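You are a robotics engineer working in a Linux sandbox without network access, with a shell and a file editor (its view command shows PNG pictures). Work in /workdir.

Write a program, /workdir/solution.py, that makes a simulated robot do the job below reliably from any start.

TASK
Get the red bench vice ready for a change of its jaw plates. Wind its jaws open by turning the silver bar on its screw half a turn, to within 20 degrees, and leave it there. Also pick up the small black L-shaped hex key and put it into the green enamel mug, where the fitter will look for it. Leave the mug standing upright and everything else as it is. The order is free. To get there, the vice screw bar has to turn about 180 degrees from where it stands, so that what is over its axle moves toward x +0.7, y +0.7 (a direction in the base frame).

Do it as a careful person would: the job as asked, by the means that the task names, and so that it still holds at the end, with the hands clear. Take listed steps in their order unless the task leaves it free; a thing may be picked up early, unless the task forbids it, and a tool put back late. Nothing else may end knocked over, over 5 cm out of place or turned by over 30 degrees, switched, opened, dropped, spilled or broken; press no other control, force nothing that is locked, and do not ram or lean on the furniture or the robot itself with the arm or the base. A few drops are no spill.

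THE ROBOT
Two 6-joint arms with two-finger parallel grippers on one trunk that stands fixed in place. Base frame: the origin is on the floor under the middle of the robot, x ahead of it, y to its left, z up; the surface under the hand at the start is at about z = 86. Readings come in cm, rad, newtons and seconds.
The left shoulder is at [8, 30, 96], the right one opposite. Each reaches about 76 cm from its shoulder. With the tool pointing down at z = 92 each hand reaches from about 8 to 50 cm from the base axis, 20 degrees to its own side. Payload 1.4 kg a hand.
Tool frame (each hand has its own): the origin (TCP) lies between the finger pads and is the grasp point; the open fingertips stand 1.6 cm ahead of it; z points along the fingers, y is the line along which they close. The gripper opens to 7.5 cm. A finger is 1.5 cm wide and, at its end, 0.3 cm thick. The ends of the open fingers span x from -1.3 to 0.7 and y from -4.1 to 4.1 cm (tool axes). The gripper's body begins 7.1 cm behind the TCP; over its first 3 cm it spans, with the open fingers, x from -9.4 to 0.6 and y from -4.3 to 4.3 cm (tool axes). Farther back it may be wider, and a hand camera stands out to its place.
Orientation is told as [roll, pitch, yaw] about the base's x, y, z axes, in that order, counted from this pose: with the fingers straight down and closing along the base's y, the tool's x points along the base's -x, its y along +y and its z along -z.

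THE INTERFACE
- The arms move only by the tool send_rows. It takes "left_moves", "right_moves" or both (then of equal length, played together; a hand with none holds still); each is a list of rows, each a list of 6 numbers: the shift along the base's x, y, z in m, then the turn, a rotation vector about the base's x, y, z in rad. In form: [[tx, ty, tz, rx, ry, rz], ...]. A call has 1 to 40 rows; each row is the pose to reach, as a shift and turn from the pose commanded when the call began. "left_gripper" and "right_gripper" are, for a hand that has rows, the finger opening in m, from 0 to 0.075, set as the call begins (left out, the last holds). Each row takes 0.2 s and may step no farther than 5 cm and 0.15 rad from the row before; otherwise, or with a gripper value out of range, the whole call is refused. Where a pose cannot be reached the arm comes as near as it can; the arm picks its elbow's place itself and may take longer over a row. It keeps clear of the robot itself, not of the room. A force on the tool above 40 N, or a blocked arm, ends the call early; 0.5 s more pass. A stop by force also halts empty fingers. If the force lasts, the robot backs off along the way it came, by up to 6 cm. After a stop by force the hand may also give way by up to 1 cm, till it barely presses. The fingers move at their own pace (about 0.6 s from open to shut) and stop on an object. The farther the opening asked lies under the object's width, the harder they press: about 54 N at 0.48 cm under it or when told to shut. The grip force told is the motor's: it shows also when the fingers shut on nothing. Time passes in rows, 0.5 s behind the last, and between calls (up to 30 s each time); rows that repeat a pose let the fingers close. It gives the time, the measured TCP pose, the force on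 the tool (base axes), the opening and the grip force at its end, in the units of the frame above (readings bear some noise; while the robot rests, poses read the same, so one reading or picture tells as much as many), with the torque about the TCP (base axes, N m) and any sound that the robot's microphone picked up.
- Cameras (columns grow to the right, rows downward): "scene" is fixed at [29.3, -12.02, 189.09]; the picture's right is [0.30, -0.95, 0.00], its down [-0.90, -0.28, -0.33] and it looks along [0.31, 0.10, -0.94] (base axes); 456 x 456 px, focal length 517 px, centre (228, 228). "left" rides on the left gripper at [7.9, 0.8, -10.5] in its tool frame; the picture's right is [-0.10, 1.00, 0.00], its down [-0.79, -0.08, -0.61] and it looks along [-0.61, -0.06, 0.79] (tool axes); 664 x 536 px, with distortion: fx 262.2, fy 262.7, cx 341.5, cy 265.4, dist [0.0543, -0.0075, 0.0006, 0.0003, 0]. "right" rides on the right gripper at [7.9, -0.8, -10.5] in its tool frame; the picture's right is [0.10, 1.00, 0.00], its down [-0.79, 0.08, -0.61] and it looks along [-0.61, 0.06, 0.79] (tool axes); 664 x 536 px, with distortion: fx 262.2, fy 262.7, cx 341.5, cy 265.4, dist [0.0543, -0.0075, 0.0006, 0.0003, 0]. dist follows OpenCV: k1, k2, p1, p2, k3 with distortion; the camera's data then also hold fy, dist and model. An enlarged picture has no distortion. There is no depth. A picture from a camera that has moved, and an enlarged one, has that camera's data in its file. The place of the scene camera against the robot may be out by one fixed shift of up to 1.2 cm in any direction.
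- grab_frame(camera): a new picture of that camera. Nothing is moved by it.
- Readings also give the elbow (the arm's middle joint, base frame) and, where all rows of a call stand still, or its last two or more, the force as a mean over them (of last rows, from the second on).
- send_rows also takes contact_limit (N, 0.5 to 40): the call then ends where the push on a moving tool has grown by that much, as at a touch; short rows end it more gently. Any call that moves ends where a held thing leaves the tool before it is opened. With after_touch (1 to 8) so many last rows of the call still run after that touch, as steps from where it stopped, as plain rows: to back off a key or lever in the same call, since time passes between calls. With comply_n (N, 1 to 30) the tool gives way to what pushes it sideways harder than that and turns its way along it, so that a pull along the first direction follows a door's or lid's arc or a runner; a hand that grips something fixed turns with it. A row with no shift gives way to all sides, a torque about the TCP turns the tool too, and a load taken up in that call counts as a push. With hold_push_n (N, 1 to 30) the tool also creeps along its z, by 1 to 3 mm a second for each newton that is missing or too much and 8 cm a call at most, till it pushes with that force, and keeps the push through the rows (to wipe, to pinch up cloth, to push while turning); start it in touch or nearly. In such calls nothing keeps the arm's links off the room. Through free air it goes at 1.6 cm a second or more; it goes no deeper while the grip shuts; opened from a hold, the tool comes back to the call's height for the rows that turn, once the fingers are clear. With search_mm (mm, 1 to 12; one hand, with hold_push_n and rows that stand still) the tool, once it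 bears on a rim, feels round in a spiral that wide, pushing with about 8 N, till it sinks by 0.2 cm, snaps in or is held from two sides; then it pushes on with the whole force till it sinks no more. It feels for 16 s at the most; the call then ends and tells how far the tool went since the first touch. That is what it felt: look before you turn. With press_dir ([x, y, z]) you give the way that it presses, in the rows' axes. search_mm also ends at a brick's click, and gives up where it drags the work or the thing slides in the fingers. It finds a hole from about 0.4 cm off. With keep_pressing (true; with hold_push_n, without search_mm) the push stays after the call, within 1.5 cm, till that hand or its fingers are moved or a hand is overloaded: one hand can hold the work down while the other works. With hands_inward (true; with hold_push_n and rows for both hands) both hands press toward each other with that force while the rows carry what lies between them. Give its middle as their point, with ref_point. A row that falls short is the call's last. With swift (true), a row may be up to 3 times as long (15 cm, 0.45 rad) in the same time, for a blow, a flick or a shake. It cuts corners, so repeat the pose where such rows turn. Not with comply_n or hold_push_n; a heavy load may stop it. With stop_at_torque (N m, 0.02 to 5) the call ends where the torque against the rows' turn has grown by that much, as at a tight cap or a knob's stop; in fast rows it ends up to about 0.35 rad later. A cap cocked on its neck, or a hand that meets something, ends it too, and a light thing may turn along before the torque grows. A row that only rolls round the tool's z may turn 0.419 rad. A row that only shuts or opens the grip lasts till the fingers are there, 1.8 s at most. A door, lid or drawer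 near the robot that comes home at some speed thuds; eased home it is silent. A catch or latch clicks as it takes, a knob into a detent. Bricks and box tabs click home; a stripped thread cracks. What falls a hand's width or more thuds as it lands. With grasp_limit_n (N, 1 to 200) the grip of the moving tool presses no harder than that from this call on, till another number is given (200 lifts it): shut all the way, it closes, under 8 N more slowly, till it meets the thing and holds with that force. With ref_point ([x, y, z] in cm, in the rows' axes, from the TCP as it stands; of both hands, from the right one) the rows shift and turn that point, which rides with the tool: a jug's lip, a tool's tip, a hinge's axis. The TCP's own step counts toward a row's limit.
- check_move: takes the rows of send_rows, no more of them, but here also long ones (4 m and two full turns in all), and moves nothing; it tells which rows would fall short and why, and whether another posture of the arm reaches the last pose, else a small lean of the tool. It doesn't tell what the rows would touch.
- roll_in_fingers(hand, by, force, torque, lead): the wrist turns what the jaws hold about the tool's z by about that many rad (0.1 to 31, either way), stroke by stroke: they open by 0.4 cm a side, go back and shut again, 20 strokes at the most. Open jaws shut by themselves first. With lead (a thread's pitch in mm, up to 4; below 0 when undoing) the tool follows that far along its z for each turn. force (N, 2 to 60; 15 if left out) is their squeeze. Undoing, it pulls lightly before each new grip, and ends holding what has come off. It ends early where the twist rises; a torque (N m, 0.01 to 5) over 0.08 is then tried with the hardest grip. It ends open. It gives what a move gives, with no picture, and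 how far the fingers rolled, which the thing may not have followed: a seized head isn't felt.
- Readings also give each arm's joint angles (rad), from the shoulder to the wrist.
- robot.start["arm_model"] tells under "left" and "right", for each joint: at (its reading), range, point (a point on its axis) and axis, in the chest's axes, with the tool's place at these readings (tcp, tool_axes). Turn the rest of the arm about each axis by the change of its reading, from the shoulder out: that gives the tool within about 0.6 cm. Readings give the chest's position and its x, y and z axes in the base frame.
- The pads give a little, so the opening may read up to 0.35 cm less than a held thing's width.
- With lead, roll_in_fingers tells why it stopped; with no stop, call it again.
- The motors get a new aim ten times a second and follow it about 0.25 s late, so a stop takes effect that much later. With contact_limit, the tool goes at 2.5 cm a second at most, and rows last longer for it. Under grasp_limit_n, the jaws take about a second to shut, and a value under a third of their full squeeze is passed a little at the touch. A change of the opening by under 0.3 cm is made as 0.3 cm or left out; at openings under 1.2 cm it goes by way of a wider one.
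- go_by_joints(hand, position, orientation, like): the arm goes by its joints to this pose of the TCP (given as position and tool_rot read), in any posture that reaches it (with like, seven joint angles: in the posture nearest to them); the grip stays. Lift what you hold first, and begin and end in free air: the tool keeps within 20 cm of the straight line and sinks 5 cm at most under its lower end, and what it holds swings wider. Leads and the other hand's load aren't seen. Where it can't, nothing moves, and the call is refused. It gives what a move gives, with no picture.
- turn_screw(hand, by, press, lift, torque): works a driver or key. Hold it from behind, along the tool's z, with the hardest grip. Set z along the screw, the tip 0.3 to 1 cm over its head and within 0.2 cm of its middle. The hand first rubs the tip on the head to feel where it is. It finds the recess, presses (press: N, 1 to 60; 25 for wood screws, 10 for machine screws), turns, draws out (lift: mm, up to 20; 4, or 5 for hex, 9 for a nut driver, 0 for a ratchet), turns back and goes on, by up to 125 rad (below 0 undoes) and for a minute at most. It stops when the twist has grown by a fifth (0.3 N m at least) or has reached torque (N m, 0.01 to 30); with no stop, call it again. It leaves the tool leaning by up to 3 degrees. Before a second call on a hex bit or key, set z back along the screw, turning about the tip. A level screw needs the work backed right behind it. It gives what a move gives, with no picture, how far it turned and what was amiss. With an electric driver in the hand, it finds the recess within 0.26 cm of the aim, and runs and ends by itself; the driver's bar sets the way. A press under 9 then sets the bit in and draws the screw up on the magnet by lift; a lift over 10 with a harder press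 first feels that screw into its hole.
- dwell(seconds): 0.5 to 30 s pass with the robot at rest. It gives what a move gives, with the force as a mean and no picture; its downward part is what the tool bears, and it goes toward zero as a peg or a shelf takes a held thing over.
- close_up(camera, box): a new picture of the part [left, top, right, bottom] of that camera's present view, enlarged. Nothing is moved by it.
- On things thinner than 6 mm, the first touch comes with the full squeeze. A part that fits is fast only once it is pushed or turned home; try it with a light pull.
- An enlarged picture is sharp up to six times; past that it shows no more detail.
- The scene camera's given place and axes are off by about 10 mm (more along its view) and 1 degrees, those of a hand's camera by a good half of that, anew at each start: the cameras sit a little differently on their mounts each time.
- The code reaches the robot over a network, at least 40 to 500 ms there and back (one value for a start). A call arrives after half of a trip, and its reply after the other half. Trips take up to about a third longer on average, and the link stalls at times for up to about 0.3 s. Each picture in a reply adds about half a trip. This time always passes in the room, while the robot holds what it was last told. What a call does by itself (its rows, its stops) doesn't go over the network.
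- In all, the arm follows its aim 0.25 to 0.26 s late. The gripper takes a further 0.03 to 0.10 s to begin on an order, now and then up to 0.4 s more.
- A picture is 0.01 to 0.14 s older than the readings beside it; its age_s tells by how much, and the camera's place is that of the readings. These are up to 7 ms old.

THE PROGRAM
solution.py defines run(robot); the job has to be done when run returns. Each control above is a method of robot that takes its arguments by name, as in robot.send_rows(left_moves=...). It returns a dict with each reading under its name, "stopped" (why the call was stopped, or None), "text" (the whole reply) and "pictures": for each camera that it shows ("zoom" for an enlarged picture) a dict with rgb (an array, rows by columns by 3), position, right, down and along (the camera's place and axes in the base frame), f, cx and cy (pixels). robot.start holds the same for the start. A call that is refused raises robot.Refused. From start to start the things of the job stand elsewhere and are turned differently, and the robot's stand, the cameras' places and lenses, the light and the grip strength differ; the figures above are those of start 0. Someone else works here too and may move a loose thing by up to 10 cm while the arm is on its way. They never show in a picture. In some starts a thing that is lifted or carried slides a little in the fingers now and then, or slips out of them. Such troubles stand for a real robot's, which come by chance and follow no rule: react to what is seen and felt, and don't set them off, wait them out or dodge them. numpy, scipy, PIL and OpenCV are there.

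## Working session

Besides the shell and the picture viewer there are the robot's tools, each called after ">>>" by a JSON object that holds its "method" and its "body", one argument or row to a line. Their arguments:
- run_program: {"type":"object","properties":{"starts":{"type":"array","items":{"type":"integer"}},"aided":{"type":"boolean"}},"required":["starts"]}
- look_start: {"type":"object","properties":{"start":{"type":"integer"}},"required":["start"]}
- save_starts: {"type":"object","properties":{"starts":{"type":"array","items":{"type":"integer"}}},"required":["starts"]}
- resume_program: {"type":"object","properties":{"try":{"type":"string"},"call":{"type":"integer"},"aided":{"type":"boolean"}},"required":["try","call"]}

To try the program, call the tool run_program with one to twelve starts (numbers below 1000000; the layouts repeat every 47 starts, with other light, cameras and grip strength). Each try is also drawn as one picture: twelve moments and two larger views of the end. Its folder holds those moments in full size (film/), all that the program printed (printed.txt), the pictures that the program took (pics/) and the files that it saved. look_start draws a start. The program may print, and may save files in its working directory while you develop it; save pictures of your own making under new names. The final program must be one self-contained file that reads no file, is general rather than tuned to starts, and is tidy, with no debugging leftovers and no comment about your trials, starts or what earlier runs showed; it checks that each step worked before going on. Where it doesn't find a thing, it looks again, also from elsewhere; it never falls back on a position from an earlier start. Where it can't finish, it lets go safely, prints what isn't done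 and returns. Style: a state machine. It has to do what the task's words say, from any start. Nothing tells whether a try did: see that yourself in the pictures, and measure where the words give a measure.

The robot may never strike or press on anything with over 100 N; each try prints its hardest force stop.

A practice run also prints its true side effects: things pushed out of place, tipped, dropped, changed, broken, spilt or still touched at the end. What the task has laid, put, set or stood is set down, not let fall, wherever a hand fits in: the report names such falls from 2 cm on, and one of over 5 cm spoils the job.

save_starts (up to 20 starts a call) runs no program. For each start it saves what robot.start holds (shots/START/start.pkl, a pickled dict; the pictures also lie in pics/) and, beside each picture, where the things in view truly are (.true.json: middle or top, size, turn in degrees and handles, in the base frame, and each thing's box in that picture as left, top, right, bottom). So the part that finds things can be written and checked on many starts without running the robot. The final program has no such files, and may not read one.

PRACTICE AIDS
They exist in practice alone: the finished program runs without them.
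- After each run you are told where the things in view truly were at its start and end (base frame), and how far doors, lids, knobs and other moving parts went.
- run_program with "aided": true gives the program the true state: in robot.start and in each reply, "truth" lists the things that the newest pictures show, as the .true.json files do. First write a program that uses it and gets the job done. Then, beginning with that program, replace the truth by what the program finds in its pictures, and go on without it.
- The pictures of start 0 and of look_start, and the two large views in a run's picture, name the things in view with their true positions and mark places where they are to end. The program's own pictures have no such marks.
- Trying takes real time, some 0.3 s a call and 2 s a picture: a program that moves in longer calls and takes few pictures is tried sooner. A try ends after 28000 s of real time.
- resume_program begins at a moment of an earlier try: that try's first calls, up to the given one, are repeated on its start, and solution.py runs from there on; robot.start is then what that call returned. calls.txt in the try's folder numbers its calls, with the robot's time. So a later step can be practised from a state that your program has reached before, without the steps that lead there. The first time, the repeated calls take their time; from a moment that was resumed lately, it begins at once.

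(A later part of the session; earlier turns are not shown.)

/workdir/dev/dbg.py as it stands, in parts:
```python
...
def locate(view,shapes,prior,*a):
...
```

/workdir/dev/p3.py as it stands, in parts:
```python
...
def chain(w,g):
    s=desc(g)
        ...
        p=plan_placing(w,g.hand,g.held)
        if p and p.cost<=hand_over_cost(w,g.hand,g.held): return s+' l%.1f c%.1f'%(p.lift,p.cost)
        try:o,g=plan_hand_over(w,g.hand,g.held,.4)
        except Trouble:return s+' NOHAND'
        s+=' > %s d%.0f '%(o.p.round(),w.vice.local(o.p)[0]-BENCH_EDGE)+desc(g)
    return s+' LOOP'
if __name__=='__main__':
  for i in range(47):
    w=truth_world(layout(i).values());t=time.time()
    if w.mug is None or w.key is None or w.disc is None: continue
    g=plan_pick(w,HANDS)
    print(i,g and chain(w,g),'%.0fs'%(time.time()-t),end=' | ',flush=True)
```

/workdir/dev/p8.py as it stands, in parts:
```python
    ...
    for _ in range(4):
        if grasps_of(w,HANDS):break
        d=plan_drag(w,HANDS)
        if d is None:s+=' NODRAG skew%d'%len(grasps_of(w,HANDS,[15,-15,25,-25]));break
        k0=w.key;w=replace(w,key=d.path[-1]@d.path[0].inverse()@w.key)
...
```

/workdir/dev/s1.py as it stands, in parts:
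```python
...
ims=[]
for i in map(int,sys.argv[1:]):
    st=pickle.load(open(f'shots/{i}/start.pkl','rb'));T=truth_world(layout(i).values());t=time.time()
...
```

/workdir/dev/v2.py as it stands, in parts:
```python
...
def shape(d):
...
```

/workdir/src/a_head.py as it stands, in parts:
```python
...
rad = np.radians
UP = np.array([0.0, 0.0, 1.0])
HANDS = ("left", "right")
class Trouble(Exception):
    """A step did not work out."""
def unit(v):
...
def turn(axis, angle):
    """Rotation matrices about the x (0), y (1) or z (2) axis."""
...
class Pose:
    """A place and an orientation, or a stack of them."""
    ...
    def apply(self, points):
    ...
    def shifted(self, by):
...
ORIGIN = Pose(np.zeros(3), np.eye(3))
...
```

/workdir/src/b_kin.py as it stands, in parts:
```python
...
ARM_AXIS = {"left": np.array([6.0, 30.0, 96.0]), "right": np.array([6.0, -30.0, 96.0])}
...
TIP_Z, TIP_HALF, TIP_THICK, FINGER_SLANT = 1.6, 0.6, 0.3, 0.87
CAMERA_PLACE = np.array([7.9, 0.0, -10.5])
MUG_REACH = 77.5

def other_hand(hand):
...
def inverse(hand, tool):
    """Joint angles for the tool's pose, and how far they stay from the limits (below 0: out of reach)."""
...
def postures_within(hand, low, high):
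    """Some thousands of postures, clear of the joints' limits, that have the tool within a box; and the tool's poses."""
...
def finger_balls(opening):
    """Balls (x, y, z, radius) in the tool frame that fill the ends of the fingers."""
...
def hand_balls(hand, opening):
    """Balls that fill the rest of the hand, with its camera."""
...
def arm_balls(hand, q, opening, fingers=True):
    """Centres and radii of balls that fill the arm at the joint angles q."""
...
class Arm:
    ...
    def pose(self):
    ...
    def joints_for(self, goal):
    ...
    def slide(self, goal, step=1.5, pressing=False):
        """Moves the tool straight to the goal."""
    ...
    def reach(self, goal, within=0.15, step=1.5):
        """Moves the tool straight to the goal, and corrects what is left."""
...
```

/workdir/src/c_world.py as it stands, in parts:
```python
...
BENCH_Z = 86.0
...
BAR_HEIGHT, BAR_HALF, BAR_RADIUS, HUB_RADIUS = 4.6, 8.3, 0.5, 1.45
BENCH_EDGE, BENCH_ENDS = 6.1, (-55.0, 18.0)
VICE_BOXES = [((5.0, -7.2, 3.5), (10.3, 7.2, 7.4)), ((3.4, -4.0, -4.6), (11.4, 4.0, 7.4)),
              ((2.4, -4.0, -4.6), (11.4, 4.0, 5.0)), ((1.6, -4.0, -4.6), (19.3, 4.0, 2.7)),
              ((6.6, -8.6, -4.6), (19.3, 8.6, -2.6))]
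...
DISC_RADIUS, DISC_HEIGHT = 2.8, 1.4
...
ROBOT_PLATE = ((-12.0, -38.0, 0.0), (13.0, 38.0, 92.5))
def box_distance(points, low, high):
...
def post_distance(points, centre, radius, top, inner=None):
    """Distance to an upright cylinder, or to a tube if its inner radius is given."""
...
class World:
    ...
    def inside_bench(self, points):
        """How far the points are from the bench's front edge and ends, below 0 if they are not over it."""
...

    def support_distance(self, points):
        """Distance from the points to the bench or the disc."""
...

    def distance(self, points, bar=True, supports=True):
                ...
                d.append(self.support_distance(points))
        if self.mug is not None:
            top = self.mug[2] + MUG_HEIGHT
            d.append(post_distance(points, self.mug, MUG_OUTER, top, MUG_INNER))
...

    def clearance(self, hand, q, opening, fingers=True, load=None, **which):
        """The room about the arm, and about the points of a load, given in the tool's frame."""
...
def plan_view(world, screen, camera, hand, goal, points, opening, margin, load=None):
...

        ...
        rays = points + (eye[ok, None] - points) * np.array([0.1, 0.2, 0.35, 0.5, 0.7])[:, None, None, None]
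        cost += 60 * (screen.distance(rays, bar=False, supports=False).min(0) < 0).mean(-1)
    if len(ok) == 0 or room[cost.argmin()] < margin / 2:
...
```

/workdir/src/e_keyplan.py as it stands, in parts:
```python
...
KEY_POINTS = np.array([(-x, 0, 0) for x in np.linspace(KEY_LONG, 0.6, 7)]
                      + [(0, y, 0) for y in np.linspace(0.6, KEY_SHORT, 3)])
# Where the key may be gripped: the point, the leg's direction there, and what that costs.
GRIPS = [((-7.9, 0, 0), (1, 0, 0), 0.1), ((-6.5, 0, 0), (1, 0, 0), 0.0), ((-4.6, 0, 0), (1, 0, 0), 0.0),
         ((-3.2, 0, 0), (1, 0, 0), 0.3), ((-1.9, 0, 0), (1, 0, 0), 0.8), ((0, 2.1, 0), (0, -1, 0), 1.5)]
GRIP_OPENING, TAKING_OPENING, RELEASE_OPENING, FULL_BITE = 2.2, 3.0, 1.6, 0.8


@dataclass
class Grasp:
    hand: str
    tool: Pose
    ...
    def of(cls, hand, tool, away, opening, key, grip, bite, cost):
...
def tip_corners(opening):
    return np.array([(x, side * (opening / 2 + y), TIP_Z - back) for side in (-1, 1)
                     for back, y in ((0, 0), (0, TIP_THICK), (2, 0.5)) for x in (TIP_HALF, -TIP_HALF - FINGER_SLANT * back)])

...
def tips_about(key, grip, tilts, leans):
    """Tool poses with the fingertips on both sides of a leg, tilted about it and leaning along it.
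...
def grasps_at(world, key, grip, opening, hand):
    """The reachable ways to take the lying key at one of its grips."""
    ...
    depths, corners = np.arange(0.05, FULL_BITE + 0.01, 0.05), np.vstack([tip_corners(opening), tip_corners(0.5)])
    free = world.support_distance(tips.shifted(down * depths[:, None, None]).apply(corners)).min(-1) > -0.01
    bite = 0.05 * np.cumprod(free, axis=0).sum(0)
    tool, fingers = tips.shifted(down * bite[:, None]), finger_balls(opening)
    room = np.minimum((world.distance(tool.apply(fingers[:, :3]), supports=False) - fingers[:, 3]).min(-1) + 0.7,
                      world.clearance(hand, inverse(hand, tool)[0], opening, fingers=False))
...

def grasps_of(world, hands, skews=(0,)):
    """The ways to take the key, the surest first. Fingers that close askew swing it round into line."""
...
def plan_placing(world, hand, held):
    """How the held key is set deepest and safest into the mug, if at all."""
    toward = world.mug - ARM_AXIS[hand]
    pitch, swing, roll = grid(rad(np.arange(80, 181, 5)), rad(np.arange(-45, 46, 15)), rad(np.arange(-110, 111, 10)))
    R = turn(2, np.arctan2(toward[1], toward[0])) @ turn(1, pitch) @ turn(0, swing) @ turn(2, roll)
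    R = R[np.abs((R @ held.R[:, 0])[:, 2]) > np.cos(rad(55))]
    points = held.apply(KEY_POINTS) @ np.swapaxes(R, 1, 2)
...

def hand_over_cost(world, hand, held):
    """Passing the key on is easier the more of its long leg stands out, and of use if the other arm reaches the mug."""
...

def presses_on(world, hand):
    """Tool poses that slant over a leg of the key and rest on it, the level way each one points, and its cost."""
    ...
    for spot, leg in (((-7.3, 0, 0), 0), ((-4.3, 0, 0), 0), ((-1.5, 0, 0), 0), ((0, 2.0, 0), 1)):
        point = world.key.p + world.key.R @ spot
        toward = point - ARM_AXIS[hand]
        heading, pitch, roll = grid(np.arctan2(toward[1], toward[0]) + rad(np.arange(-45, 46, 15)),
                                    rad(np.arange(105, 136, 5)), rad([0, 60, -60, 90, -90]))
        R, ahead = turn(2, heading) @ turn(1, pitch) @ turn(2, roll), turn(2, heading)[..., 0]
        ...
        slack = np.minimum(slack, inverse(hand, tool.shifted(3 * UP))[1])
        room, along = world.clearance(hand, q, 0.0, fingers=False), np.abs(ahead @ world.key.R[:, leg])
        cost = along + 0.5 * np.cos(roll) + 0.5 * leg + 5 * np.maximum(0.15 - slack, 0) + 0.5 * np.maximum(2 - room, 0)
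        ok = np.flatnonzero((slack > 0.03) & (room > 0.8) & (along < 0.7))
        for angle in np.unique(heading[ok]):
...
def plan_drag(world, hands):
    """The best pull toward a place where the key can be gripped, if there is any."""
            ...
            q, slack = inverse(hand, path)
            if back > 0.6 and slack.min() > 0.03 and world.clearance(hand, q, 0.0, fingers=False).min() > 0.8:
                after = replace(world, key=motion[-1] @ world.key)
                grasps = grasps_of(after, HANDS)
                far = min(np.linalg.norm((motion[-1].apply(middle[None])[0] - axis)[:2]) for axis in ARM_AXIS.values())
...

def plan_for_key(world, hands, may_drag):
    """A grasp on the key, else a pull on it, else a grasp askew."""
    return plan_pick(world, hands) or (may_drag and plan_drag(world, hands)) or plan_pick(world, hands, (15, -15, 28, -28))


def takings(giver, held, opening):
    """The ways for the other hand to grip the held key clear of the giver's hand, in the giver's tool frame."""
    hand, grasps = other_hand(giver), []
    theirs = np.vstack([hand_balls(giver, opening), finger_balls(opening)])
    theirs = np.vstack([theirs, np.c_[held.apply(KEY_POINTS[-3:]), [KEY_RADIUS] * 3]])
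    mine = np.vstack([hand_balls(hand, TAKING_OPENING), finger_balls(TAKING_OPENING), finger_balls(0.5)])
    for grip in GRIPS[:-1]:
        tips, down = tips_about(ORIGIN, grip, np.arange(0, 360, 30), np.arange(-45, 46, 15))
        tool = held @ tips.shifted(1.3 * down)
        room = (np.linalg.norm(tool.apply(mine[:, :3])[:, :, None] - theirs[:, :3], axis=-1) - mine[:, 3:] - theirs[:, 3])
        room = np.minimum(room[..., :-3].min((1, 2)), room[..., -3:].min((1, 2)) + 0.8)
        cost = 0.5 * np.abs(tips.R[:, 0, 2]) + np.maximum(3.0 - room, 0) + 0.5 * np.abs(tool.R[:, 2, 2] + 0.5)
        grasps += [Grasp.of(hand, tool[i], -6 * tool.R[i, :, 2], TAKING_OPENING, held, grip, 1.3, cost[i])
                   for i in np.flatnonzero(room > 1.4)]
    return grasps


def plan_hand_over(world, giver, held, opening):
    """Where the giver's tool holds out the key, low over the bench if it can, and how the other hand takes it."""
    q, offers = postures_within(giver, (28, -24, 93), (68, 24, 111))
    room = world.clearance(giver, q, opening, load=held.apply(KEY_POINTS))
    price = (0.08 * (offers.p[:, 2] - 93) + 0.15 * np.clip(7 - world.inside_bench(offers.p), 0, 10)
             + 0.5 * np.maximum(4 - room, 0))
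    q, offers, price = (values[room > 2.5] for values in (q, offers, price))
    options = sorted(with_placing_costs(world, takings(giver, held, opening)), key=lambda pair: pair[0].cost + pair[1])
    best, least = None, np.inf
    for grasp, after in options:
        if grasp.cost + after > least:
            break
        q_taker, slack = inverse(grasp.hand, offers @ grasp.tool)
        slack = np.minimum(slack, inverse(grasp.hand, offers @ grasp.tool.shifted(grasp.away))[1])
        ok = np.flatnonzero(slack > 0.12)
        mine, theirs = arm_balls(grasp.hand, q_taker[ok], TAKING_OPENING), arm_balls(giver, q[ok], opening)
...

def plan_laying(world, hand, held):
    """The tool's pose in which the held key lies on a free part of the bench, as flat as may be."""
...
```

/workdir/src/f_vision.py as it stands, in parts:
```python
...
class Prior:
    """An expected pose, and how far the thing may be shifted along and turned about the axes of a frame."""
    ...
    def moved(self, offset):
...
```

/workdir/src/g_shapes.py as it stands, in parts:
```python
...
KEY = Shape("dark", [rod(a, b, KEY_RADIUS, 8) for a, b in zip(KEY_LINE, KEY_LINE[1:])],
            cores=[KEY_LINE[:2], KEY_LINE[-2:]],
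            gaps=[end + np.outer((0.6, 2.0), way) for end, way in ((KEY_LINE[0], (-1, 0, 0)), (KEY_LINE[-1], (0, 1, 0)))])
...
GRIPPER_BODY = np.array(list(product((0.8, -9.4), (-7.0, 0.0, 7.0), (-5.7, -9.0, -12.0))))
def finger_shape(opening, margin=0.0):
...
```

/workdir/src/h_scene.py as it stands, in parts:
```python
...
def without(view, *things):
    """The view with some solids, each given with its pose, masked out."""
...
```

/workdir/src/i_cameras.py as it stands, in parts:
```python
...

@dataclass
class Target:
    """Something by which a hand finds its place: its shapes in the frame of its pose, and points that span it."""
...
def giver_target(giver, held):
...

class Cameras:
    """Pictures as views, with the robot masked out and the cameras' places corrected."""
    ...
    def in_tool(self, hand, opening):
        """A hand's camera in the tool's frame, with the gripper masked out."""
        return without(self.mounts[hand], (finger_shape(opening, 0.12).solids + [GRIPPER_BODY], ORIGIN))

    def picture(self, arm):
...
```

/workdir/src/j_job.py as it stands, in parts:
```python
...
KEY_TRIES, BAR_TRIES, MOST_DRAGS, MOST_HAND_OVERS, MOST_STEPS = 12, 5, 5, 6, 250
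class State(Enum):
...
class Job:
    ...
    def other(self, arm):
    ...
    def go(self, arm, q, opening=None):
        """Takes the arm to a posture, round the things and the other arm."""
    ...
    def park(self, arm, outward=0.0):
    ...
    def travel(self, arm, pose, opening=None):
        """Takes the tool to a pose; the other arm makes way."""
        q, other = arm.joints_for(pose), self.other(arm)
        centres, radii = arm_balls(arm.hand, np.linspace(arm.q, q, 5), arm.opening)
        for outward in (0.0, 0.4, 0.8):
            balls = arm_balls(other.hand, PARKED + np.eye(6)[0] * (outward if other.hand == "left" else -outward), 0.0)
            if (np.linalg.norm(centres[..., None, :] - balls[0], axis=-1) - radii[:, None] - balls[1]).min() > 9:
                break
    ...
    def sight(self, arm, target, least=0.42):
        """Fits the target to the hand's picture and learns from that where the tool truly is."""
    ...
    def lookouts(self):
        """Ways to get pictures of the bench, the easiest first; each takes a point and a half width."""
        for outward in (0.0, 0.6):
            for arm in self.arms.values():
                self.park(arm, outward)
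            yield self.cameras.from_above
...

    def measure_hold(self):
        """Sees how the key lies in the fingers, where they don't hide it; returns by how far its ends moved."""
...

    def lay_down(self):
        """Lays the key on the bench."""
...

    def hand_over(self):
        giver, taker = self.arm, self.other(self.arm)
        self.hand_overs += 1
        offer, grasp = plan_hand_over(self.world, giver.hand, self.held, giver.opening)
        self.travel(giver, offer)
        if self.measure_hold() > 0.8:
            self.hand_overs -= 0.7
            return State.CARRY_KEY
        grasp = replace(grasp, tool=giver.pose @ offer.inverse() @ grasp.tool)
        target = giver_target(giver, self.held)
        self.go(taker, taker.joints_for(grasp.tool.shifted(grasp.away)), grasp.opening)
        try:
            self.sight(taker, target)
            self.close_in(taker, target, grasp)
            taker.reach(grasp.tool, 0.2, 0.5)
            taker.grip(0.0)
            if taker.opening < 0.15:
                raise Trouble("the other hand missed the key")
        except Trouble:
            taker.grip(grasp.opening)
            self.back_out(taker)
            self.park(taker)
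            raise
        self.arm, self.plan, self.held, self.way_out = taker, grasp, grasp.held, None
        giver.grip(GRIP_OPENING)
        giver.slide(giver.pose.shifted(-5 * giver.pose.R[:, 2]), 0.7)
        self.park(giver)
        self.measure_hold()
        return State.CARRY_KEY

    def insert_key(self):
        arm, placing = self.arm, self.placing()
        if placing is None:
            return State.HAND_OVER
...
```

```bash
cd /workdir && python3 - <<'E'
def rep(a,b):
    global s
    assert s.count(a)==1,(a,s.count(a))
    s=s.replace(a,b)
p='src/c_world.py';s=open(p).read()
a=s.index("    def support_distance");b=s.index("        if self.mug is not None:\n            top")
s=s[:a]+'''    def bench_distance(self, points):
        return box_distance(self.vice.local(points), (BENCH_EDGE, -200, -90), (90, 200, -BAR_HEIGHT))

    def disc_distance(self, points):
        if self.disc is None:
            return np.full(points.shape[:-1], np.inf)
        return post_distance(points, self.disc, DISC_RADIUS, self.disc[2])

    def distance(self, points, bar=True, bench=True, disc=True):
        """Distance from the points to the nearest thing."""
        d = [box_distance(points, *ROBOT_PLATE)]
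        if self.vice is None:
            d.append(points[..., 2] - BENCH_Z - BAR_HEIGHT - 7.4)
        else:
            local = self.vice.local(points)
            d += [box_distance(local, *box) for box in VICE_BOXES]
            if bar:
                d.append(np.hypot(np.maximum(np.abs(local[..., 0]) - 1.0, 0),
                                  np.maximum(np.hypot(local[..., 1], local[..., 2]) - BAR_HALF, 0)))
            if bench:
                d.append(self.bench_distance(points))
        if disc:
            d.append(self.disc_distance(points))
'''+s[b:]
rep("screen.distance(rays, bar=False, supports=False)","screen.distance(rays, bar=False, bench=False, disc=False)")
open(p,'w').write(s)

p='src/e_keyplan.py';s=open(p).read()
rep('''GRIPS = [((-7.9, 0, 0), (1, 0, 0), 0.1), ((-6.5, 0, 0), (1, 0, 0), 0.0), ((-4.6, 0, 0), (1, 0, 0), 0.0),
         ((-3.2, 0, 0), (1, 0, 0), 0.3), ((-1.9, 0, 0), (1, 0, 0), 0.8), ((0, 2.1, 0), (0, -1, 0), 1.5)]
GRIP_OPENING, TAKING_OPENING, RELEASE_OPENING, FULL_BITE = 2.2, 3.0, 1.6, 0.8
''','''GRIPS = [((-7.9, 0, 0), (1, 0, 0), 0.1), ((-6.5, 0, 0), (1, 0, 0), 0.0), ((-4.6, 0, 0), (1, 0, 0), 0.0),
         ((-3.2, 0, 0), (1, 0, 0), 0.3), ((-1.9, 0, 0), (1, 0, 0), 0.8), ((0, 2.1, 0), (0, -1, 0), 1.5)]
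GRIP_OPENING, TAKING_OPENING, RELEASE_OPENING, FULL_BITE = 2.2, 3.0, 1.6, 0.8
# How far askew, in degrees, and how wide open the fingers may come: as a rule, and if nothing else will do.
USUAL_WAYS = [(0, GRIP_OPENING), (8, GRIP_OPENING), (-8, GRIP_OPENING), (0, 1.5)]
LAST_WAYS = [(skew, opening) for skew in (16, -16, 26, -26) for opening in (3.0, 2.2)]
HAND_OVER_COST, GIVER_RETREAT, TAKER_APPROACH = 4.0, 4.0, 6.0
''')
rep('''                     for back, y in ((0, 0), (0, TIP_THICK), (2, 0.5)) for x in''','''                     for back, y in ((0, 0), (0, TIP_THICK), (1, 0.4), (2, 0.5), (3.2, 0.95), (4.5, 1.45))
                     for x in''')
rep('''    free = world.support_distance(tips.shifted(down * depths[:, None, None]).apply(corners)).min(-1) > -0.01
''','''    points = tips.shifted(down * depths[:, None, None]).apply(corners)
    free = np.minimum(world.bench_distance(points), world.disc_distance(points)).min(-1) > -0.01
''')
rep("supports=False) - fingers","bench=False, disc=False) - fingers")
a=s.index("def grasps_of(");b=s.index("@dataclass\nclass Placing")
s=s[:a]+'''def grasps_of(world, hands, ways):
    """The ways to take the key, the surest first. Fingers that close askew swing it round into line."""
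    grasps = []
    for grip, (skew, opening), hand in product(GRIPS, ways, hands):
        point = world.key.p + world.key.R @ grip[0]
        key = Pose(point, turn(2, rad(skew))) @ world.key.shifted(-point)
        cost = grip[2] + 0.1 * abs(skew) + 2 * max(GRIP_OPENING - opening, 0)
        if skew == 0 or world.distance(key.apply(KEY_POINTS) + 0.5 * UP).min() > 0.4:
            grasps += grasps_at(world, key, (*grip[:2], cost), opening, hand)
    return sorted(grasps, key=lambda grasp: grasp.cost)


'''+s[b:]
rep('''    toward = world.mug - ARM_AXIS[hand]
    pitch, swing''','''    toward = world.mug - ARM_AXIS[hand]
    if np.linalg.norm(toward[:2]) > MUG_REACH:
        return None
    pitch, swing''')
a=s.index("def hand_over_cost(");b=s.index("@dataclass\nclass Drag")
s=s[:a]+'''def room_between(first, second):
    """The least distance between two sets of balls, each given as centres and radii."""
    return (np.linalg.norm(first[0][..., :, None, :] - second[0][..., None, :, :], axis=-1)
            - first[1][:, None] - second[1]).min((-1, -2))


def takings(giver, held):
    """The ways for the other hand to grip the held key clear of the giver's hand, in the giver's tool frame."""
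    hand, grasps = other_hand(giver), []
    theirs = np.vstack([hand_balls(giver, 0.5), finger_balls(0.5), finger_balls(GRIP_OPENING)])
    mine = np.vstack([hand_balls(hand, TAKING_OPENING), finger_balls(TAKING_OPENING), finger_balls(0.5)])
    for grip in GRIPS:
        tips, down = tips_about(ORIGIN, grip, np.arange(0, 360, 30), np.arange(-45, 46, 15))
        tool = held @ tips.shifted(1.3 * down)
        other_leg = held.apply(KEY_POINTS[-2:] if grip[1][0] else KEY_POINTS[:-4])
        room = np.minimum(room_between((tool.apply(mine[:, :3]), mine[:, 3]), (theirs[:, :3], theirs[:, 3])),
                          room_between((tool.apply(mine[:, :3]), mine[:, 3]), (other_leg, np.zeros(1))) + 0.5)
        tool, room = tool[room > 1.2], room[room > 1.2]
        away = -TAKER_APPROACH * tool.R[:, :, 2]
        parted = room_between((tool.shifted(away + GIVER_RETREAT * UP).apply(mine[:, :3]), mine[:, 3]), (theirs[:, :3], theirs[:, 3]))
        cost = (0.5 * np.abs(tool.R[:, :, 2] @ held.R @ grip[1]) + 0.7 * np.maximum(3.0 - room, 0)
                + 0.5 * np.abs(tool.R[:, 2, 2] + 0.5))
        grasps += [Grasp.of(hand, tool[i], away[i], TAKING_OPENING, held, grip, 1.3, cost[i]) for i in np.flatnonzero(parted > 4)]
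    return sorted(grasps, key=lambda grasp: grasp.cost)


class Routes:
    """What it costs to get the key from a grasp into the mug, with up to so many hand-overs."""

    def __init__(self, world):
        self.world, self.known = world, {}

    def cost(self, grasp, passes):
        kind = (grasp.hand, passes, *np.round(grasp.held.local(grasp.pinch.p)), *np.round(grasp.held.R[:, 0], 1))
        if kind not in self.known:
            if passes == 0:
                placing = plan_placing(self.world, grasp.hand, grasp.held)
                self.known[kind] = np.inf if placing is None else placing.cost
            else:
                onward = self.best(takings(grasp.hand, grasp.held), passes - 1)[1]
                self.known[kind] = min(self.cost(grasp, 0), HAND_OVER_COST + onward)
        return self.known[kind]

    def best(self, grasps, passes):
        """Of grasps that are sorted by their own cost, the one that costs least in all, and that cost."""
        best, least = None, np.inf
        for grasp in takewhile(lambda grasp: grasp.cost < least, grasps):
            if grasp.cost + self.cost(grasp, passes) < least:
                best, least = grasp, grasp.cost + self.cost(grasp, passes)
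        return best, least


def plan_pick(world, hands, ways):
    """The grasp from which the key gets into the mug best, if there is any."""
    routes, grasps = Routes(world), grasps_of(world, hands, ways)
    for passes in range(4):
        best, cost = routes.best(grasps, passes)
        if cost < (passes + 2) * HAND_OVER_COST:
            break
    return best


'''+s[b:]
a=s.index("def plan_for_key(");b=s.index("def plan_laying(")
s=s[:a]+'''def plan_for_key(world, hands, may_drag):
    """A usual grasp on the key, else a pull on it, else a grasp askew."""
    return (plan_pick(world, hands, USUAL_WAYS) or (may_drag and plan_drag(world, hands))
            or plan_pick(world, hands, LAST_WAYS))


def plan_hand_over(world, giver, held):
    """Where the giver's tool holds out the key, low over the bench if it can; how the other hand takes it; the cost."""
    q, offers = postures_within(giver, (28, -24, 93), (68, 24, 111))
    room = np.minimum(world.clearance(giver, q, GRIP_OPENING, load=held.apply(KEY_POINTS)),
                      20 * inverse(giver, offers.shifted(-GIVER_RETREAT * offers.R[:, :, 2]))[1])
    price = (0.08 * (offers.p[:, 2] - 93) + 0.15 * np.clip(7 - world.inside_bench(offers.p), 0, 10)
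             + 0.5 * np.maximum(4 - room, 0))
    q, offers, price = (values[room > 2.5] for values in (q, offers, price))
    routes, grasps, best, least = Routes(world), takings(giver, held), None, np.inf
    for passes in range(3):
        for grasp in sorted(grasps, key=lambda grasp: grasp.cost + routes.cost(grasp, passes)):
            onward = HAND_OVER_COST + grasp.cost + routes.cost(grasp, passes)
            if onward >= least:
                break
            tool = offers @ grasp.tool
            q_taker, slack = inverse(grasp.hand, tool)
            farther = tool.shifted(2 * unit(tool.p - ARM_AXIS[grasp.hand]))
            slack = np.min([slack] + [inverse(grasp.hand, pose)[1] for pose in (farther, offers @ grasp.tool.shifted(grasp.away))], 0)
            ok = np.flatnonzero(slack > 0.14)
            centres, radii = arm_balls(grasp.hand, q_taker[ok], TAKING_OPENING)
            room = np.minimum(world.clearance(grasp.hand, q_taker[ok], TAKING_OPENING),
                              room_between((centres[:, -4:], radii[-4:]), arm_balls(giver, q[ok], GRIP_OPENING)) - 2)
            cost = np.where(room > 2.5, onward + price[ok] + 0.5 * np.maximum(4 - room, 0) + 3 * np.maximum(0.3 - slack[ok], 0), np.inf)
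            if len(ok) and cost.min() < least:
                best, least = (offers[ok[cost.argmin()]], grasp), cost.min()
        if best is not None:
            return (*best, least)
    return None, None, np.inf


'''+s[b:]
# drag
rep('''        point = world.key.p + world.key.R @ spot
        toward = point''','''        point = world.key.p + world.key.R @ spot
        if point[2] > BENCH_Z + 0.9:
            continue
        toward = point''')
rep('''        room, along = world.clearance(hand, q, 0.0, fingers=False), np.abs(ahead @ world.key.R[:, leg])
        cost = along + 0.5 * np.cos(roll) + 0.5 * leg + 5 * np.maximum(0.15 - slack, 0) + 0.5 * np.maximum(2 - room, 0)
        ok = np.flatnonzero((slack > 0.03) & (room > 0.8) & (along < 0.7))''','''        room, along = room_to_drag(world, hand, q), np.abs(ahead @ world.key.R[:, leg])
        cost = along + 0.5 * np.cos(roll) + 0.5 * leg + 5 * np.maximum(0.15 - slack, 0) + 0.5 * np.maximum(1.2 - room, 0)
        ok = np.flatnonzero((slack > 0.03) & (room > 0) & (along < 0.7))''')
rep('''def presses_on(world, hand):''','''def room_to_drag(world, hand, q):
    """How much more room there is about the arm than a drag needs."""
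    return np.min([world.clearance(hand, q, 0.0, fingers=False) - 0.8, world.clearance(hand, q, 0.0, bench=False) - 0.7,
                   world.clearance(hand, q, 0.0, fingers=False, bench=False) - 2.0], 0)


def presses_on(world, hand):''')
rep("and world.clearance(hand, q, 0.0, fingers=False).min() > 0.8:","and room_to_drag(world, hand, q).min() > 0:")
rep("grasps = grasps_of(after, HANDS)","grasps = grasps_of(after, HANDS, USUAL_WAYS[:1])")
open(p,'w').write(s)

p='src/b_kin.py';s=open(p).read()
rep("MUG_REACH = 77.5","MUG_REACH = 82.0")
open(p,'w').write(s)

p='src/j_job.py';s=open(p).read()
a=s.index("    def measure_hold(self):");b=s.index("    def lay_down(self):")
s=s[:a]+'''    def measure_hold(self, view=None):
        """Sees how the key lies in the fingers, by their own camera or in a given view; returns how far its ends moved."""
        arm, before = self.arm, self.held.apply(KEY_POINTS)
        if view is None:
            view = replace(self.cameras.in_tool(arm.hand, arm.opening), rgb=self.cameras.picture(arm))
        else:
            view = without_gripper(replace(view, pose=arm.pose.inverse() @ view.pose), arm.opening)
        self.check_hold()
        prior = Prior(self.held, self.plan.pinch, np.r_[0.6, 0.08, 0.3, rad([15, 18, 2])])
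        fit = locate(view, [KEY], prior, before.mean(0), 8, 8, 0.4, 400)
        if fit.quality[0] > 0.55 and fit.share[0] > 0.45:
            self.held = fit.pose
        return np.linalg.norm(self.held.apply(KEY_POINTS) - before, axis=1).max()

    def placing(self):
        """How the key goes into the mug, or None if it had better be passed to the other hand."""
        placing = plan_placing(self.world, self.arm.hand, self.held)
        if placing is None or placing.cost < 1.5 * HAND_OVER_COST or self.hand_overs >= MOST_HAND_OVERS:
            return placing
        return placing if placing.cost < plan_hand_over(self.world, self.arm.hand, self.held)[2] else None

'''+s[b:]
a=s.index("    def hand_over(self):");b=s.index("    def insert_key(self):")
s=s[:a]+'''    def hand_over(self):
        giver, taker = self.arm, self.other(self.arm)
        offer, grasp, _ = plan_hand_over(self.world, giver.hand, self.held)
        if offer is None or self.hand_overs >= MOST_HAND_OVERS:
            self.lay_down()
            raise Trouble("the key does not get to the mug from this hold")
        self.travel(giver, offer)
        if self.measure_hold() > 1.0:
            return State.CARRY_KEY
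        self.hand_overs += 1
        self.go(taker, taker.joints_for(giver.pose @ grasp.tool.shifted(grasp.away)), grasp.opening)
        try:
            self.measure_hold(self.sight(taker, giver_target(giver, self.held)))
            tool = giver.pose @ self.held @ grasp.held.inverse()
            grasp = replace(grasp, tool=tool, away=giver.pose.R @ grasp.away)
            self.close_in(taker, giver_target(giver, self.held), grasp)
            taker.reach(grasp.tool, 0.3, 0.5)
            taker.grip(0.0)
            if not 0.15 < taker.opening < 0.8:
                raise Trouble("the other hand missed the key")
        except Trouble:
            taker.grip(grasp.opening)
            self.back_out(taker)
            raise
        self.arm, self.plan, self.held = taker, grasp, grasp.held
        giver.grip(GRIP_OPENING)
        giver.slide(giver.pose.shifted(-GIVER_RETREAT * giver.pose.R[:, 2]), 0.7)
        self.back_out(taker)
        self.park(giver)
        self.measure_hold()
        return State.CARRY_KEY

'''+s[b:]
rep('''        for outward in (0.0, 0.6):
            for arm in self.arms.values():
                self.park(arm, outward)''','''        for outward in (0.0, 0.6):
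            for arm in sorted(self.arms.values(), key=lambda arm: arm is self.arm):
                self.park(arm, outward)''')
rep('''            if (np.linalg.norm(centres[..., None, :] - balls[0], axis=-1) - radii[:, None] - balls[1]).min() > 9:''','''            if room_between(way, balls).min() > 9:''')
rep('''        centres, radii = arm_balls(arm.hand, np.linspace(arm.q, q, 5), arm.opening)''','''        way = arm_balls(arm.hand, np.linspace(arm.q, q, 5), arm.opening)''')
open(p,'w').write(s)
p='src/i_cameras.py';s=open(p).read()
rep('''        return without(self.mounts[hand], (finger_shape(opening, 0.12).solids + [GRIPPER_BODY], ORIGIN))''','''        return without_gripper(self.mounts[hand], opening)''')
rep('''class Cameras:''','''def without_gripper(view, opening):
    """A view in a tool's frame, with that tool masked out."""
    return without(view, (finger_shape(opening, 0.12).solids + [GRIPPER_BODY], ORIGIN))


class Cameras:''')
open(p,'w').write(s)

p='dev/p3.py';s=open(p).read()
a=s.index("        if p and");b=s.index("        s+=' >")
s=s[:a]+'''        if p and p.cost<=1.5*HAND_OVER_COST: return s+' l%.1f c%.1f'%(p.lift,p.cost)
        o,g,c=plan_hand_over(w,g.hand,g.held)
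        if p and p.cost<c: return s+' l%.1f c%.1f'%(p.lift,p.cost)
        if o is None:return s+' NOHAND'
'''+s[b:]
s=s.replace("plan_pick(w,HANDS)","plan_pick(w,HANDS,USUAL_WAYS)").replace("range(47)","map(int,sys.argv[1:])").replace("w.vice.local(o.p)[0]-BENCH_EDGE","w.inside_bench(o.p)")
open(p,'w').write(s)
p='dev/p8.py';s=open(p).read()
s=s.replace("grasps_of(w,HANDS,[15,-15,25,-25])","grasps_of(w,HANDS,LAST_WAYS)").replace("grasps_of(w,HANDS)","grasps_of(w,HANDS,USUAL_WAYS)")
open(p,'w').write(s)
p='dev/moved.py';s=open(p).read()
s=s.replace("supports=False","bench=False,disc=False")
open(p,'w').write(s)
E
dev/mk.sh; cd dev; (timeout 550 python3 p3.py 5 6 26 36 3 18 27 17 29 > /tmp/a.txt 2>&1 & (timeout 250 python3 p8.py 1;timeout 250 python3 p8.py 0) > /tmp/b.txt 2>&1; wait); cat /tmp/a.txt; echo; cat /tmp/b.txt
```

```text
1985 solution.py
5 r x-8 c1.2 > [47. 24. 98.] d5 l x-0 c1.1 l0.4 c1.0 9s | 6 r x-8 c0.4 > [ 66. -21. 102.] d8 l x-0 c0.6 l1.9 c3.5 23s | 26 r x-8 c1.5 > [68. -3. 99.] d8 l x-0 c0.7 l0.4 c0.4 17s | 36 l x-2 c3.9 l0.4 c0.4 1s | 3 r x-8 c0.4 l2.9 c2.9 1s | 18 r x-8 c0.5 l2.9 c3.4 2s | 27 l x-8 c0.5 l3.4 c3.9 1s | 17 l x0 c3.2 l0.4 c0.4 1s | 29 l x-2 c3.1 l0.4 c0.4 1s | 
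1 [ 20. -19.]  drag l 3cm 0deg c5.7 3 1s
1 [ 18. -19.]  drag l 6cm 0deg c7.5 4 0s
1 [ 22. -20.]  drag l 5cm 0deg c6.6 4 1s
5 [ 18. -26.]  NODRAG skew0 0 0s
5 [ 19. -12.]  NODRAG skew2 0 0s
5 [ 25. -18.]  NODRAG skew0 0 0s
9 [ 24. -29.]  NODRAG skew0 0 0s
9 [ 19. -28.]  NODRAG skew0 0 0s
9 [ 23. -32.]  NODRAG skew0 0 0s
11 [ 18. -21.]  NODRAG skew4 0 0s
13 [ 26. -17.]  drag r 2cm -20deg c23.3 NODRAG skew0 0 1s
19 [ 30. -22.]  drag l 8cm 20deg c7.3 3 1s
19 [ 16. -28.]  NODRAG skew0 0 0s
29 [ 27. -20.]  drag l 8cm 0deg c6.5 6 1s
29 [ 29. -18.]  drag l 8cm 0deg c5.8 6 1s
31 [ 22. -11.]  NODRAG skew0 0 0s
33 [ 15. -11.]  NODRAG skew0 0 0s
33 [ 19. -12.]  drag r 3cm 20deg c5.1 25 1s
39 [ 35. -19.]  drag l 8cm 40deg c5.2 14 1s
39 [ 15. -19.]  drag l 2cm -20deg c7.2 5 0s
16 [ 24. -27.]  drag r 6cm 20deg c3.7 27 1s
18 [ 22. -16.]  drag r 3cm -20deg c5.8 24 0s
20 [ 25. -18.]  drag l 5cm 0deg c5.4 8 1s
26 [ 24. -16.]  NODRAG skew0 0 0s
26 [ 24. -18.]  NODRAG skew0 0 0s
30 [ 19. -21.]  drag l 3cm 0deg c6.7 3 1s
30 [ 20. -20.]  drag l 3cm 0deg c6.5 3 1s
36 [ 29. -10.]  drag l 9cm 20deg c4.1 53 1s
36 [ 27. -14.]  drag l 6cm 0deg c5.7 12 1s
```

>>> {"method": "run_program", "body": {
  "starts": [5,6,26,36]
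}}

```text
start 5: the program ran to its end; ended at 248 s after 130 calls; force stops 0; side effects: none; picture: runs/024_start5/film.png
truly, at the start (base frame, cm): vice screw bar middle [47.4, 4.9, 90.6], turned to 0.0 degrees (shut 0.0, open 200.0); hex key middle [70.8, 5.6, 87.0], turned 39.0 degrees; mug top [81.5, 32.4, 86.4], turned -74.0 degrees; vice jaw middle [52.6, 10.2, 93.0], slid to 0.0 (shut 0.0, open 8.0); hardened punch middle [74.4, 38.7, 88.5], turned 45.0 degrees; hardness sample middle [70.9, 5.5, 86.7], turned 45.0 degrees; enamel mug middle [81.9, 30.9, 90.0], turned -74.0 degrees
truly, at the end (base frame, cm): vice screw bar middle [47.2, 4.7, 90.6], turned to 180.6 degrees (shut 0.0, open 200.0); hex key middle [80.7, 31.9, 90.3], turned -34.0 degrees; mug top [81.5, 32.4, 86.4], turned -74.0 degrees; vice jaw middle [52.4, 10.0, 93.0], slid to 0.3 (shut 0.0, open 8.0)
truly, parts that move: vice screw bar turns from 0 (shut) to 200 (open) degrees: 0 at the start, 0 to 180.6 on the way, 180.6 at the end; vice jaw slides from 0 (shut) to 80 (open) mm: 0 at the start, 0 to 3 on the way, 3 at the end; drills drawer slides from 0 (shut) to 416 (open) mm: 0 at the start, 0 to 0 on the way, 0 at the end
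Done: the key is in the mug and the bar has turned 181 degrees.

start 6: the program ran to its end; ended at 651 s after 245 calls; force stops 0; side effects: hex key on the floor; picture: runs/024_start6/film.png
truly, at the start (base frame, cm): vice screw bar middle [52.0, 15.0, 90.6], turned to 0.0 degrees (shut 0.0, open 200.0); hex key middle [61.1, -5.9, 87.0], turned -6.0 degrees; mug top [79.2, 7.3, 86.4], turned -3.0 degrees; vice jaw middle [59.5, 15.0, 93.0], slid to 0.0 (shut 0.0, open 8.0); hardness sample middle [61.1, -6.0, 86.7], turned 0.0 degrees; swarf-coated parallel middle [66.5, -58.0, 87.2], turned -94.0 degrees; shop rag middle [79.5, -22.0, 86.3], its own corners [[74.0, -30.4, 86.1], [74.6, -30.4, 86.3], [74.6, -30.1, 86.4], [74.1, -29.7, 86.6]], 27% lying open; swarf-coated parallel middle [73.5, -58.0, 87.2], turned -86.0 degrees
truly, at the end (base frame, cm): vice screw bar middle [51.7, 15.0, 90.6], turned to 178.7 degrees (shut 0.0, open 200.0); hex key middle [29.3, -3.9, 0.2], turned 3.0 degrees; mug top [79.2, 7.3, 86.4], turned -3.0 degrees; vice jaw middle [59.2, 15.0, 93.0], slid to 0.3 (shut 0.0, open 8.0)
truly, parts that move: vice screw bar turns from 0 (shut) to 200 (open) degrees: 0 at the start, 0 to 178.7 on the way, 178.7 at the end; vice jaw slides from 0 (shut) to 80 (open) mm: 0 at the start, 0 to 3 on the way, 3 at the end; drills drawer slides from 0 (shut) to 416 (open) mm: 0 at the start, 0 to 0 on the way, 0 at the end
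GRASP_KEY: the right arm was stopped: stopped in row 4 (right hand): the held thing left the tool; the commanded pose is now the measured one
RECOVER: the key is not in the fingers
HAND_OVER: the other hand is not where it was seen before
HAND_OVER: the other hand missed the key
HAND_OVER: the other hand is not where it was seen before
HAND_OVER: the other hand is not where it was seen before
HAND_OVER: the right arm was stopped: stopped in row 3 (right hand): the held thing left the tool; the commanded pose is now the measured one
RECOVER: the key is not in the fingers
SURVEY: the vice, the mug or the key is nowhere to be seen
Not done: the hex key is not in the mug.

start 26: the program ran to its end; ended at 290 s after 141 calls; force stops 0; side effects: none; picture: runs/024_start26/film.png
truly, at the start (base frame, cm): vice screw bar middle [47.4, -2.1, 90.6], turned to 0.0 degrees (shut 0.0, open 200.0); hex key middle [67.8, 1.5, 87.0], turned 39.0 degrees; mug top [66.0, 26.2, 86.4], turned -92.0 degrees; enamel mug middle [66.0, 24.7, 90.0], turned -92.0 degrees; vice jaw middle [52.6, 3.2, 93.0], slid to 0.0 (shut 0.0, open 8.0); hardened punch middle [71.4, 34.6, 88.5], turned 45.0 degrees; hardness sample middle [67.9, 1.4, 86.7], turned 45.0 degrees
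truly, at the end (base frame, cm): vice screw bar middle [47.2, -2.3, 90.6], turned to 174.3 degrees (shut 0.0, open 200.0); hex key middle [65.5, 27.0, 90.4], turned -117.0 degrees; mug top [66.0, 26.2, 86.4], turned -92.0 degrees; vice jaw middle [52.4, 2.9, 93.0], slid to 0.29 (shut 0.0, open 8.0); enamel mug middle [66.0, 24.7, 90.0], turned -92.0 degrees
truly, parts that move: vice screw bar turns from 0 (shut) to 200 (open) degrees: 0 at the start, 0 to 174.3 on the way, 174.3 at the end; vice jaw slides from 0 (shut) to 80 (open) mm: 0 at the start, 0 to 2.9 on the way, 2.9 at the end; drills drawer slides from 0 (shut) to 416 (open) mm: 0 at the start, 0 to 0 on the way, 0 at the end
GRASP_KEY: the key is not where it was seen before
Done: the key is in the mug and the bar has turned 179 degrees.

start 36: the program ran to its end; ended at 178 s after 99 calls; force stops 0; side effects: none; picture: runs/024_start36/film.png
truly, at the start (base frame, cm): vice screw bar middle [50.0, -13.0, 90.6], turned to 0.0 degrees (shut 0.0, open 200.0); hex key middle [62.2, 4.0, 87.0], turned 84.0 degrees; mug top [48.7, 12.6, 86.4], turned -19.0 degrees; hardened punch middle [41.3, 30.0, 88.5], turned 90.0 degrees; enamel mug middle [50.1, 12.1, 90.0], turned -19.0 degrees; vice jaw middle [50.0, -5.5, 93.0], slid to 0.0 (shut 0.0, open 8.0); hardness sample middle [62.3, 4.0, 86.7], turned 90.0 degrees; drills drawer middle [70.0, 11.8, 73.1], slid to 0.0 (shut 0.0, open 41.6)
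truly, at the end (base frame, cm): vice screw bar middle [50.0, -13.3, 90.6], turned to 181.5 degrees (shut 0.0, open 200.0); hex key middle [47.5, 12.5, 90.4], turned 69.0 degrees; mug top [48.7, 12.6, 86.4], turned -19.0 degrees; hardened punch middle [41.3, 30.0, 88.5], turned 90.0 degrees; enamel mug middle [50.1, 12.1, 90.0], turned -19.0 degrees; vice jaw middle [50.0, -5.8, 93.0], slid to 0.3 (shut 0.0, open 8.0)
truly, parts that move: vice screw bar turns from 0 (shut) to 200 (open) degrees: 0 at the start, 0 to 181.5 on the way, 181.5 at the end; vice jaw slides from 0 (shut) to 80 (open) mm: 0 at the start, 0 to 3 on the way, 3 at the end; drills drawer slides from 0 (shut) to 416 (open) mm: 0 at the start, 0 to 0 on the way, 0 at the end
Done: the key is in the mug and the bar has turned 181 degrees.
```

```bash
cd /workdir/runs/024_start6; grep -v "findkey\|   arm \|inmug" log.txt | sed -n '/^GRASP_KEY/,/^WATCH/p' | cut -c1-135 | head -90; awk '$1>=36 && $1<=44' moves.txt | cut -c1-130
```

```text
GRASP_KEY t125 call 28
   fit 9 sight q [0.69 0.66] sh [1. 1.] s 0.67 d [0.07 0.01 0.01] [-0.1  0.1 -0. ] prior 0.4
   fit 10 sight q [0.64 0.62] sh [0.89 0.87] s 0.59 d [ 0.08 -0.19  0.04] [-0.1 -0.2  0.1] prior 0.4
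   fit 11 sight q [0.63 0.64] sh [0.83 0.79] s 0.57 d [ 0.11  0.01 -0.02] [0.1 0.  0.1] prior 0.3
!! GRASP_KEY: the right arm was stopped: stopped in row 4 (right hand): the held thing left the tool; the commanded pose is now the mea
RECOVER t140 call 40
!! RECOVER: the key is not in the fingers
RECOVER t140 call 40
SURVEY t140 call 40
APPROACH_KEY t144 call 58
   fit 26 sight q [0.43 0.63] sh [1. 1.] s 0.51 d [-0.17  0.08 -0.16] [ 0.3 -0.7  0.5] prior 0.5
   fit 27 adjust_key q [0.43] sh [1.] s 0.43 d [-0.1   0.02 -0.  ] [-0.   0.1  0.1] prior 0.3
   grasp right at [-6.5 -0.  -0. ] leg in tool [-0.79  0.    0.61] y.z 0.00 open 2.2 bite 0.80 cost 0.3
GRASP_KEY t214 call 62
   fit 28 sight q [0.4  0.65] sh [1. 1.] s 0.50 d [0.   0.02 0.02] [ 0.  -0.3  0.1] prior 0.3
   fit 29 sight q [0.47 0.64] sh [0.93 0.93] s 0.52 d [0.12 0.03 0.06] [ 0.2  0.1 -0.1] prior 0.4
   fit 30 sight q [0.48 0.63] sh [0.81 0.82] s 0.49 d [-0.05 -0.14  0.04] [-0.1 -0.1 -0.5] prior 0.4
   fit 31 measure_hold q [0.62] sh [0.33] s 0.35 d [ 0.09 -0.   -0.01] [-5.4 11.4 -0.2] prior 0.6
CARRY_KEY t233 call 79
   placing None
HAND_OVER t233 call 79
   fit 32 measure_hold q [0.75] sh [0.29] s 0.40 d [ 0.12 -0.   -0.02] [-5.8 13.9 -0.3] prior 0.6
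   fit 33 sight q [0.25 0.71] sh [1. 1.] s 0.45 d [ 0.04 -0.38 -0.03] [-2.4  4.9 -4.4] prior 1.0
!! HAND_OVER: the other hand is not where it was seen before
   grasp right at [-6.5 -0.  -0. ] leg in tool [-0.79  0.    0.61] y.z 0.00 open 2.2 bite 0.80 cost 0.3
RECOVER t257 call 87
SURVEY t257 call 87
CARRY_KEY t270 call 93
   placing None
HAND_OVER t270 call 93
   fit 34 measure_hold q [0.39] sh [0.24] s 0.18 d [-0.09  0.01 -0.08] [-18.8  -3.7  -0.6] prior 0.6
   fit 35 sight q [ 0.8  -0.03] sh [1. 1.] s 0.37 d [-0.89 -0.63  0.63] [-2.2 -0.9 -3.7] prior 1.0
   fit 36 measure_hold q [0.55] sh [0.72] s 0.44 d [-0.43  0.01  0.39] [22.5 15.1  0.1] prior 0.6
   fit 37 sight q [0.81 0.46] sh [1. 1.] s 0.63 d [ 0.01 -0.05  0.01] [ 0.  -0.1 -0. ] prior 0.3
   fit 38 sight q [0.38 0.85] sh [1. 1.] s 0.60 d [ 1.09  0.4  -0.42] [ 0.6  0.4 -0.1] prior 0.9
   fit 39 sight q [0.47 0.58] sh [1. 1.] s 0.51 d [0.14 0.39 0.03] [-0.3 -1.   0. ] prior 0.4
!! HAND_OVER: the other hand missed the key
   grasp right at [-6.5 -0.  -0. ] leg in tool [-0.79  0.    0.61] y.z 0.00 open 2.2 bite 0.80 cost 0.3
RECOVER t312 call 114
SURVEY t312 call 114
CARRY_KEY t323 call 119
   placing None
HAND_OVER t323 call 119
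   fit 40 measure_hold q [0.23] sh [0.59] s 0.16 d [-0.26  0.01 -0.16] [ 6.7 19.5  1.1] prior 0.6
   fit 41 sight q [0.35 0.81] sh [0.98 1.  ] s 0.55 d [ 0.26 -0.03 -0.39] [-2.3  1.7 -2.1] prior 0.5
!! HAND_OVER: the other hand is not where it was seen before
   grasp right at [-6.5 -0.  -0. ] leg in tool [-0.79  0.    0.61] y.z 0.00 open 2.2 bite 0.80 cost 0.3
RECOVER t347 call 127
SURVEY t347 call 127
CARRY_KEY t358 call 132
   placing None
HAND_OVER t358 call 132
   fit 42 measure_hold q [0.38] sh [0.21] s 0.15 d [-0.34 -0.   -0.19] [  2.7 -30.1  -0.1] prior 0.6
   fit 43 sight q [0.41 0.25] sh [1. 1.] s 0.30 d [ 0.7   0.43 -0.51] [0.5 1.2 1.6] prior 0.5
!! HAND_OVER: the other hand is not where it was seen before
   grasp right at [-6.5 -0.  -0. ] leg in tool [-0.79  0.    0.61] y.z 0.00 open 2.2 bite 0.80 cost 0.3
RECOVER t381 call 140
SURVEY t381 call 140
CARRY_KEY t392 call 145
   placing None
HAND_OVER t392 call 145
!! HAND_OVER: the right arm was stopped: stopped in row 3 (right hand): the held thing left the tool; the commanded pose is now the mea
   grasp right at [-6.5 -0.  -0. ] leg in tool [-0.79  0.    0.61] y.z 0.00 open 2.2 bite 0.80 cost 0.3
RECOVER t400 call 146
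!! RECOVER: the key is not in the fingers
RECOVER t400 call 146
SURVEY t400 call 146
!! SURVEY: the vice, the mug or the key is nowhere to be seen
RECOVER t587 call 213
WATCH_BAR t587 call 213
37 t135 r rows 4 last [ 0.33 -0.08 -1.3 ] pos [57.28 -7.06 88.4 ] F [-0.7 -0.3  2.1] w 2.20 
38 t137 r rows 4 last [0. 0. 0.] pos [57.57 -6.7  88.36] F [-0.8  0.4  2.2] w 0.40 
39 t138 r rows 4 last [ 0.05 -0.32  4.14] pos [56.95 -7.43 90.19] F [ 0.5  1.1 -1.8] w 0.40 
40 t140 r rows 4 last [-1.14  0.99  4.11] pos [56.21 -6.78 94.49] F [-0.4 -0.4  0.3] w 0.00 stopped in row 4 (right hand): the hel
41 t144 r rows 14 last [-31.21 -23.42   4.56] pos [ 25.21 -30.13  99.24] F [-1.1  0.2  0.1] w 0.00 
```

```bash
cd /workdir/runs/024_start6; python3 ../../dev/tile.py /tmp/t.png 3 420 o031.jpg o033.jpg o035.jpg o036.jpg o038.jpg o041.jpg; awk '$1>=74 && $1<=86 || $1>=140 && $1<=146' moves.txt | cut -c1-130
```

```text
74 t227 r rows 2 last [-0.25 -0.13 -0.49] pos [58.12 -7.35 88.54] F [-2.4 -0.3  3.3] w 2.20 
75 t229 r rows 4 last [0. 0. 0.] pos [58.03 -7.35 88.33] F [-3.2 -2.9  3.3] w 0.40 
76 t230 r rows 4 last [0.35 0.01 4.18] pos [57.34 -7.88 89.47] F [-2.8 -1.9 -2.4] w 0.36 
77 t232 r rows 5 last [-0.86  0.99  4.8 ] pos [56.54 -7.11 93.73] F [ 0.6  0.8 -2.8] w 0.36 
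80 t244 r rows 20 last [  9.16 -14.35   7.02] pos [ 65.83 -21.21 102.78] F [0.4 1.6 2.4] w 0.36 
83 t251 l rows 17 last [ 30.4  -23.4   14.41] pos [ 55.3    6.88 113.79] F [-6.7  3.6 -2.8] w 2.99 
84 t254 l rows 11 last [  3.74 -15.55  -9.11] pos [ 59.17  -8.83 105.09] F [-2.6  2.5  1. ] w 2.99 
140 t381 l rows 4 last [0. 0. 0.] pos [ 58.74  -9.08 104.24] F [-4.2  2.5  0. ] w 2.99 
141 t386 l rows 20 last [-33.84  39.32  -4.01] pos [ 25.04  29.71 100.17] F [ 2.2 -1.6  1.5] w 2.99 
142 t390 r rows 16 last [-20.72  -4.86  -3.31] pos [ 45.03 -26.14  98.24] F [ 1.5 -0.9 -1.2] w 0.36 
143 t392 r rows 7 last [-19.91  -3.91   1.84] pos [ 25.21 -29.88 100.33] F [ 2.4 -1.   1.9] w 0.36 
146 t400 r rows 17 last [39.48  7.66  2.05] pos [ 30.83 -28.5   99.33] F [-0.5  0.1 -0.1] w 0.00 stopped in row 3 (right hand): th
```

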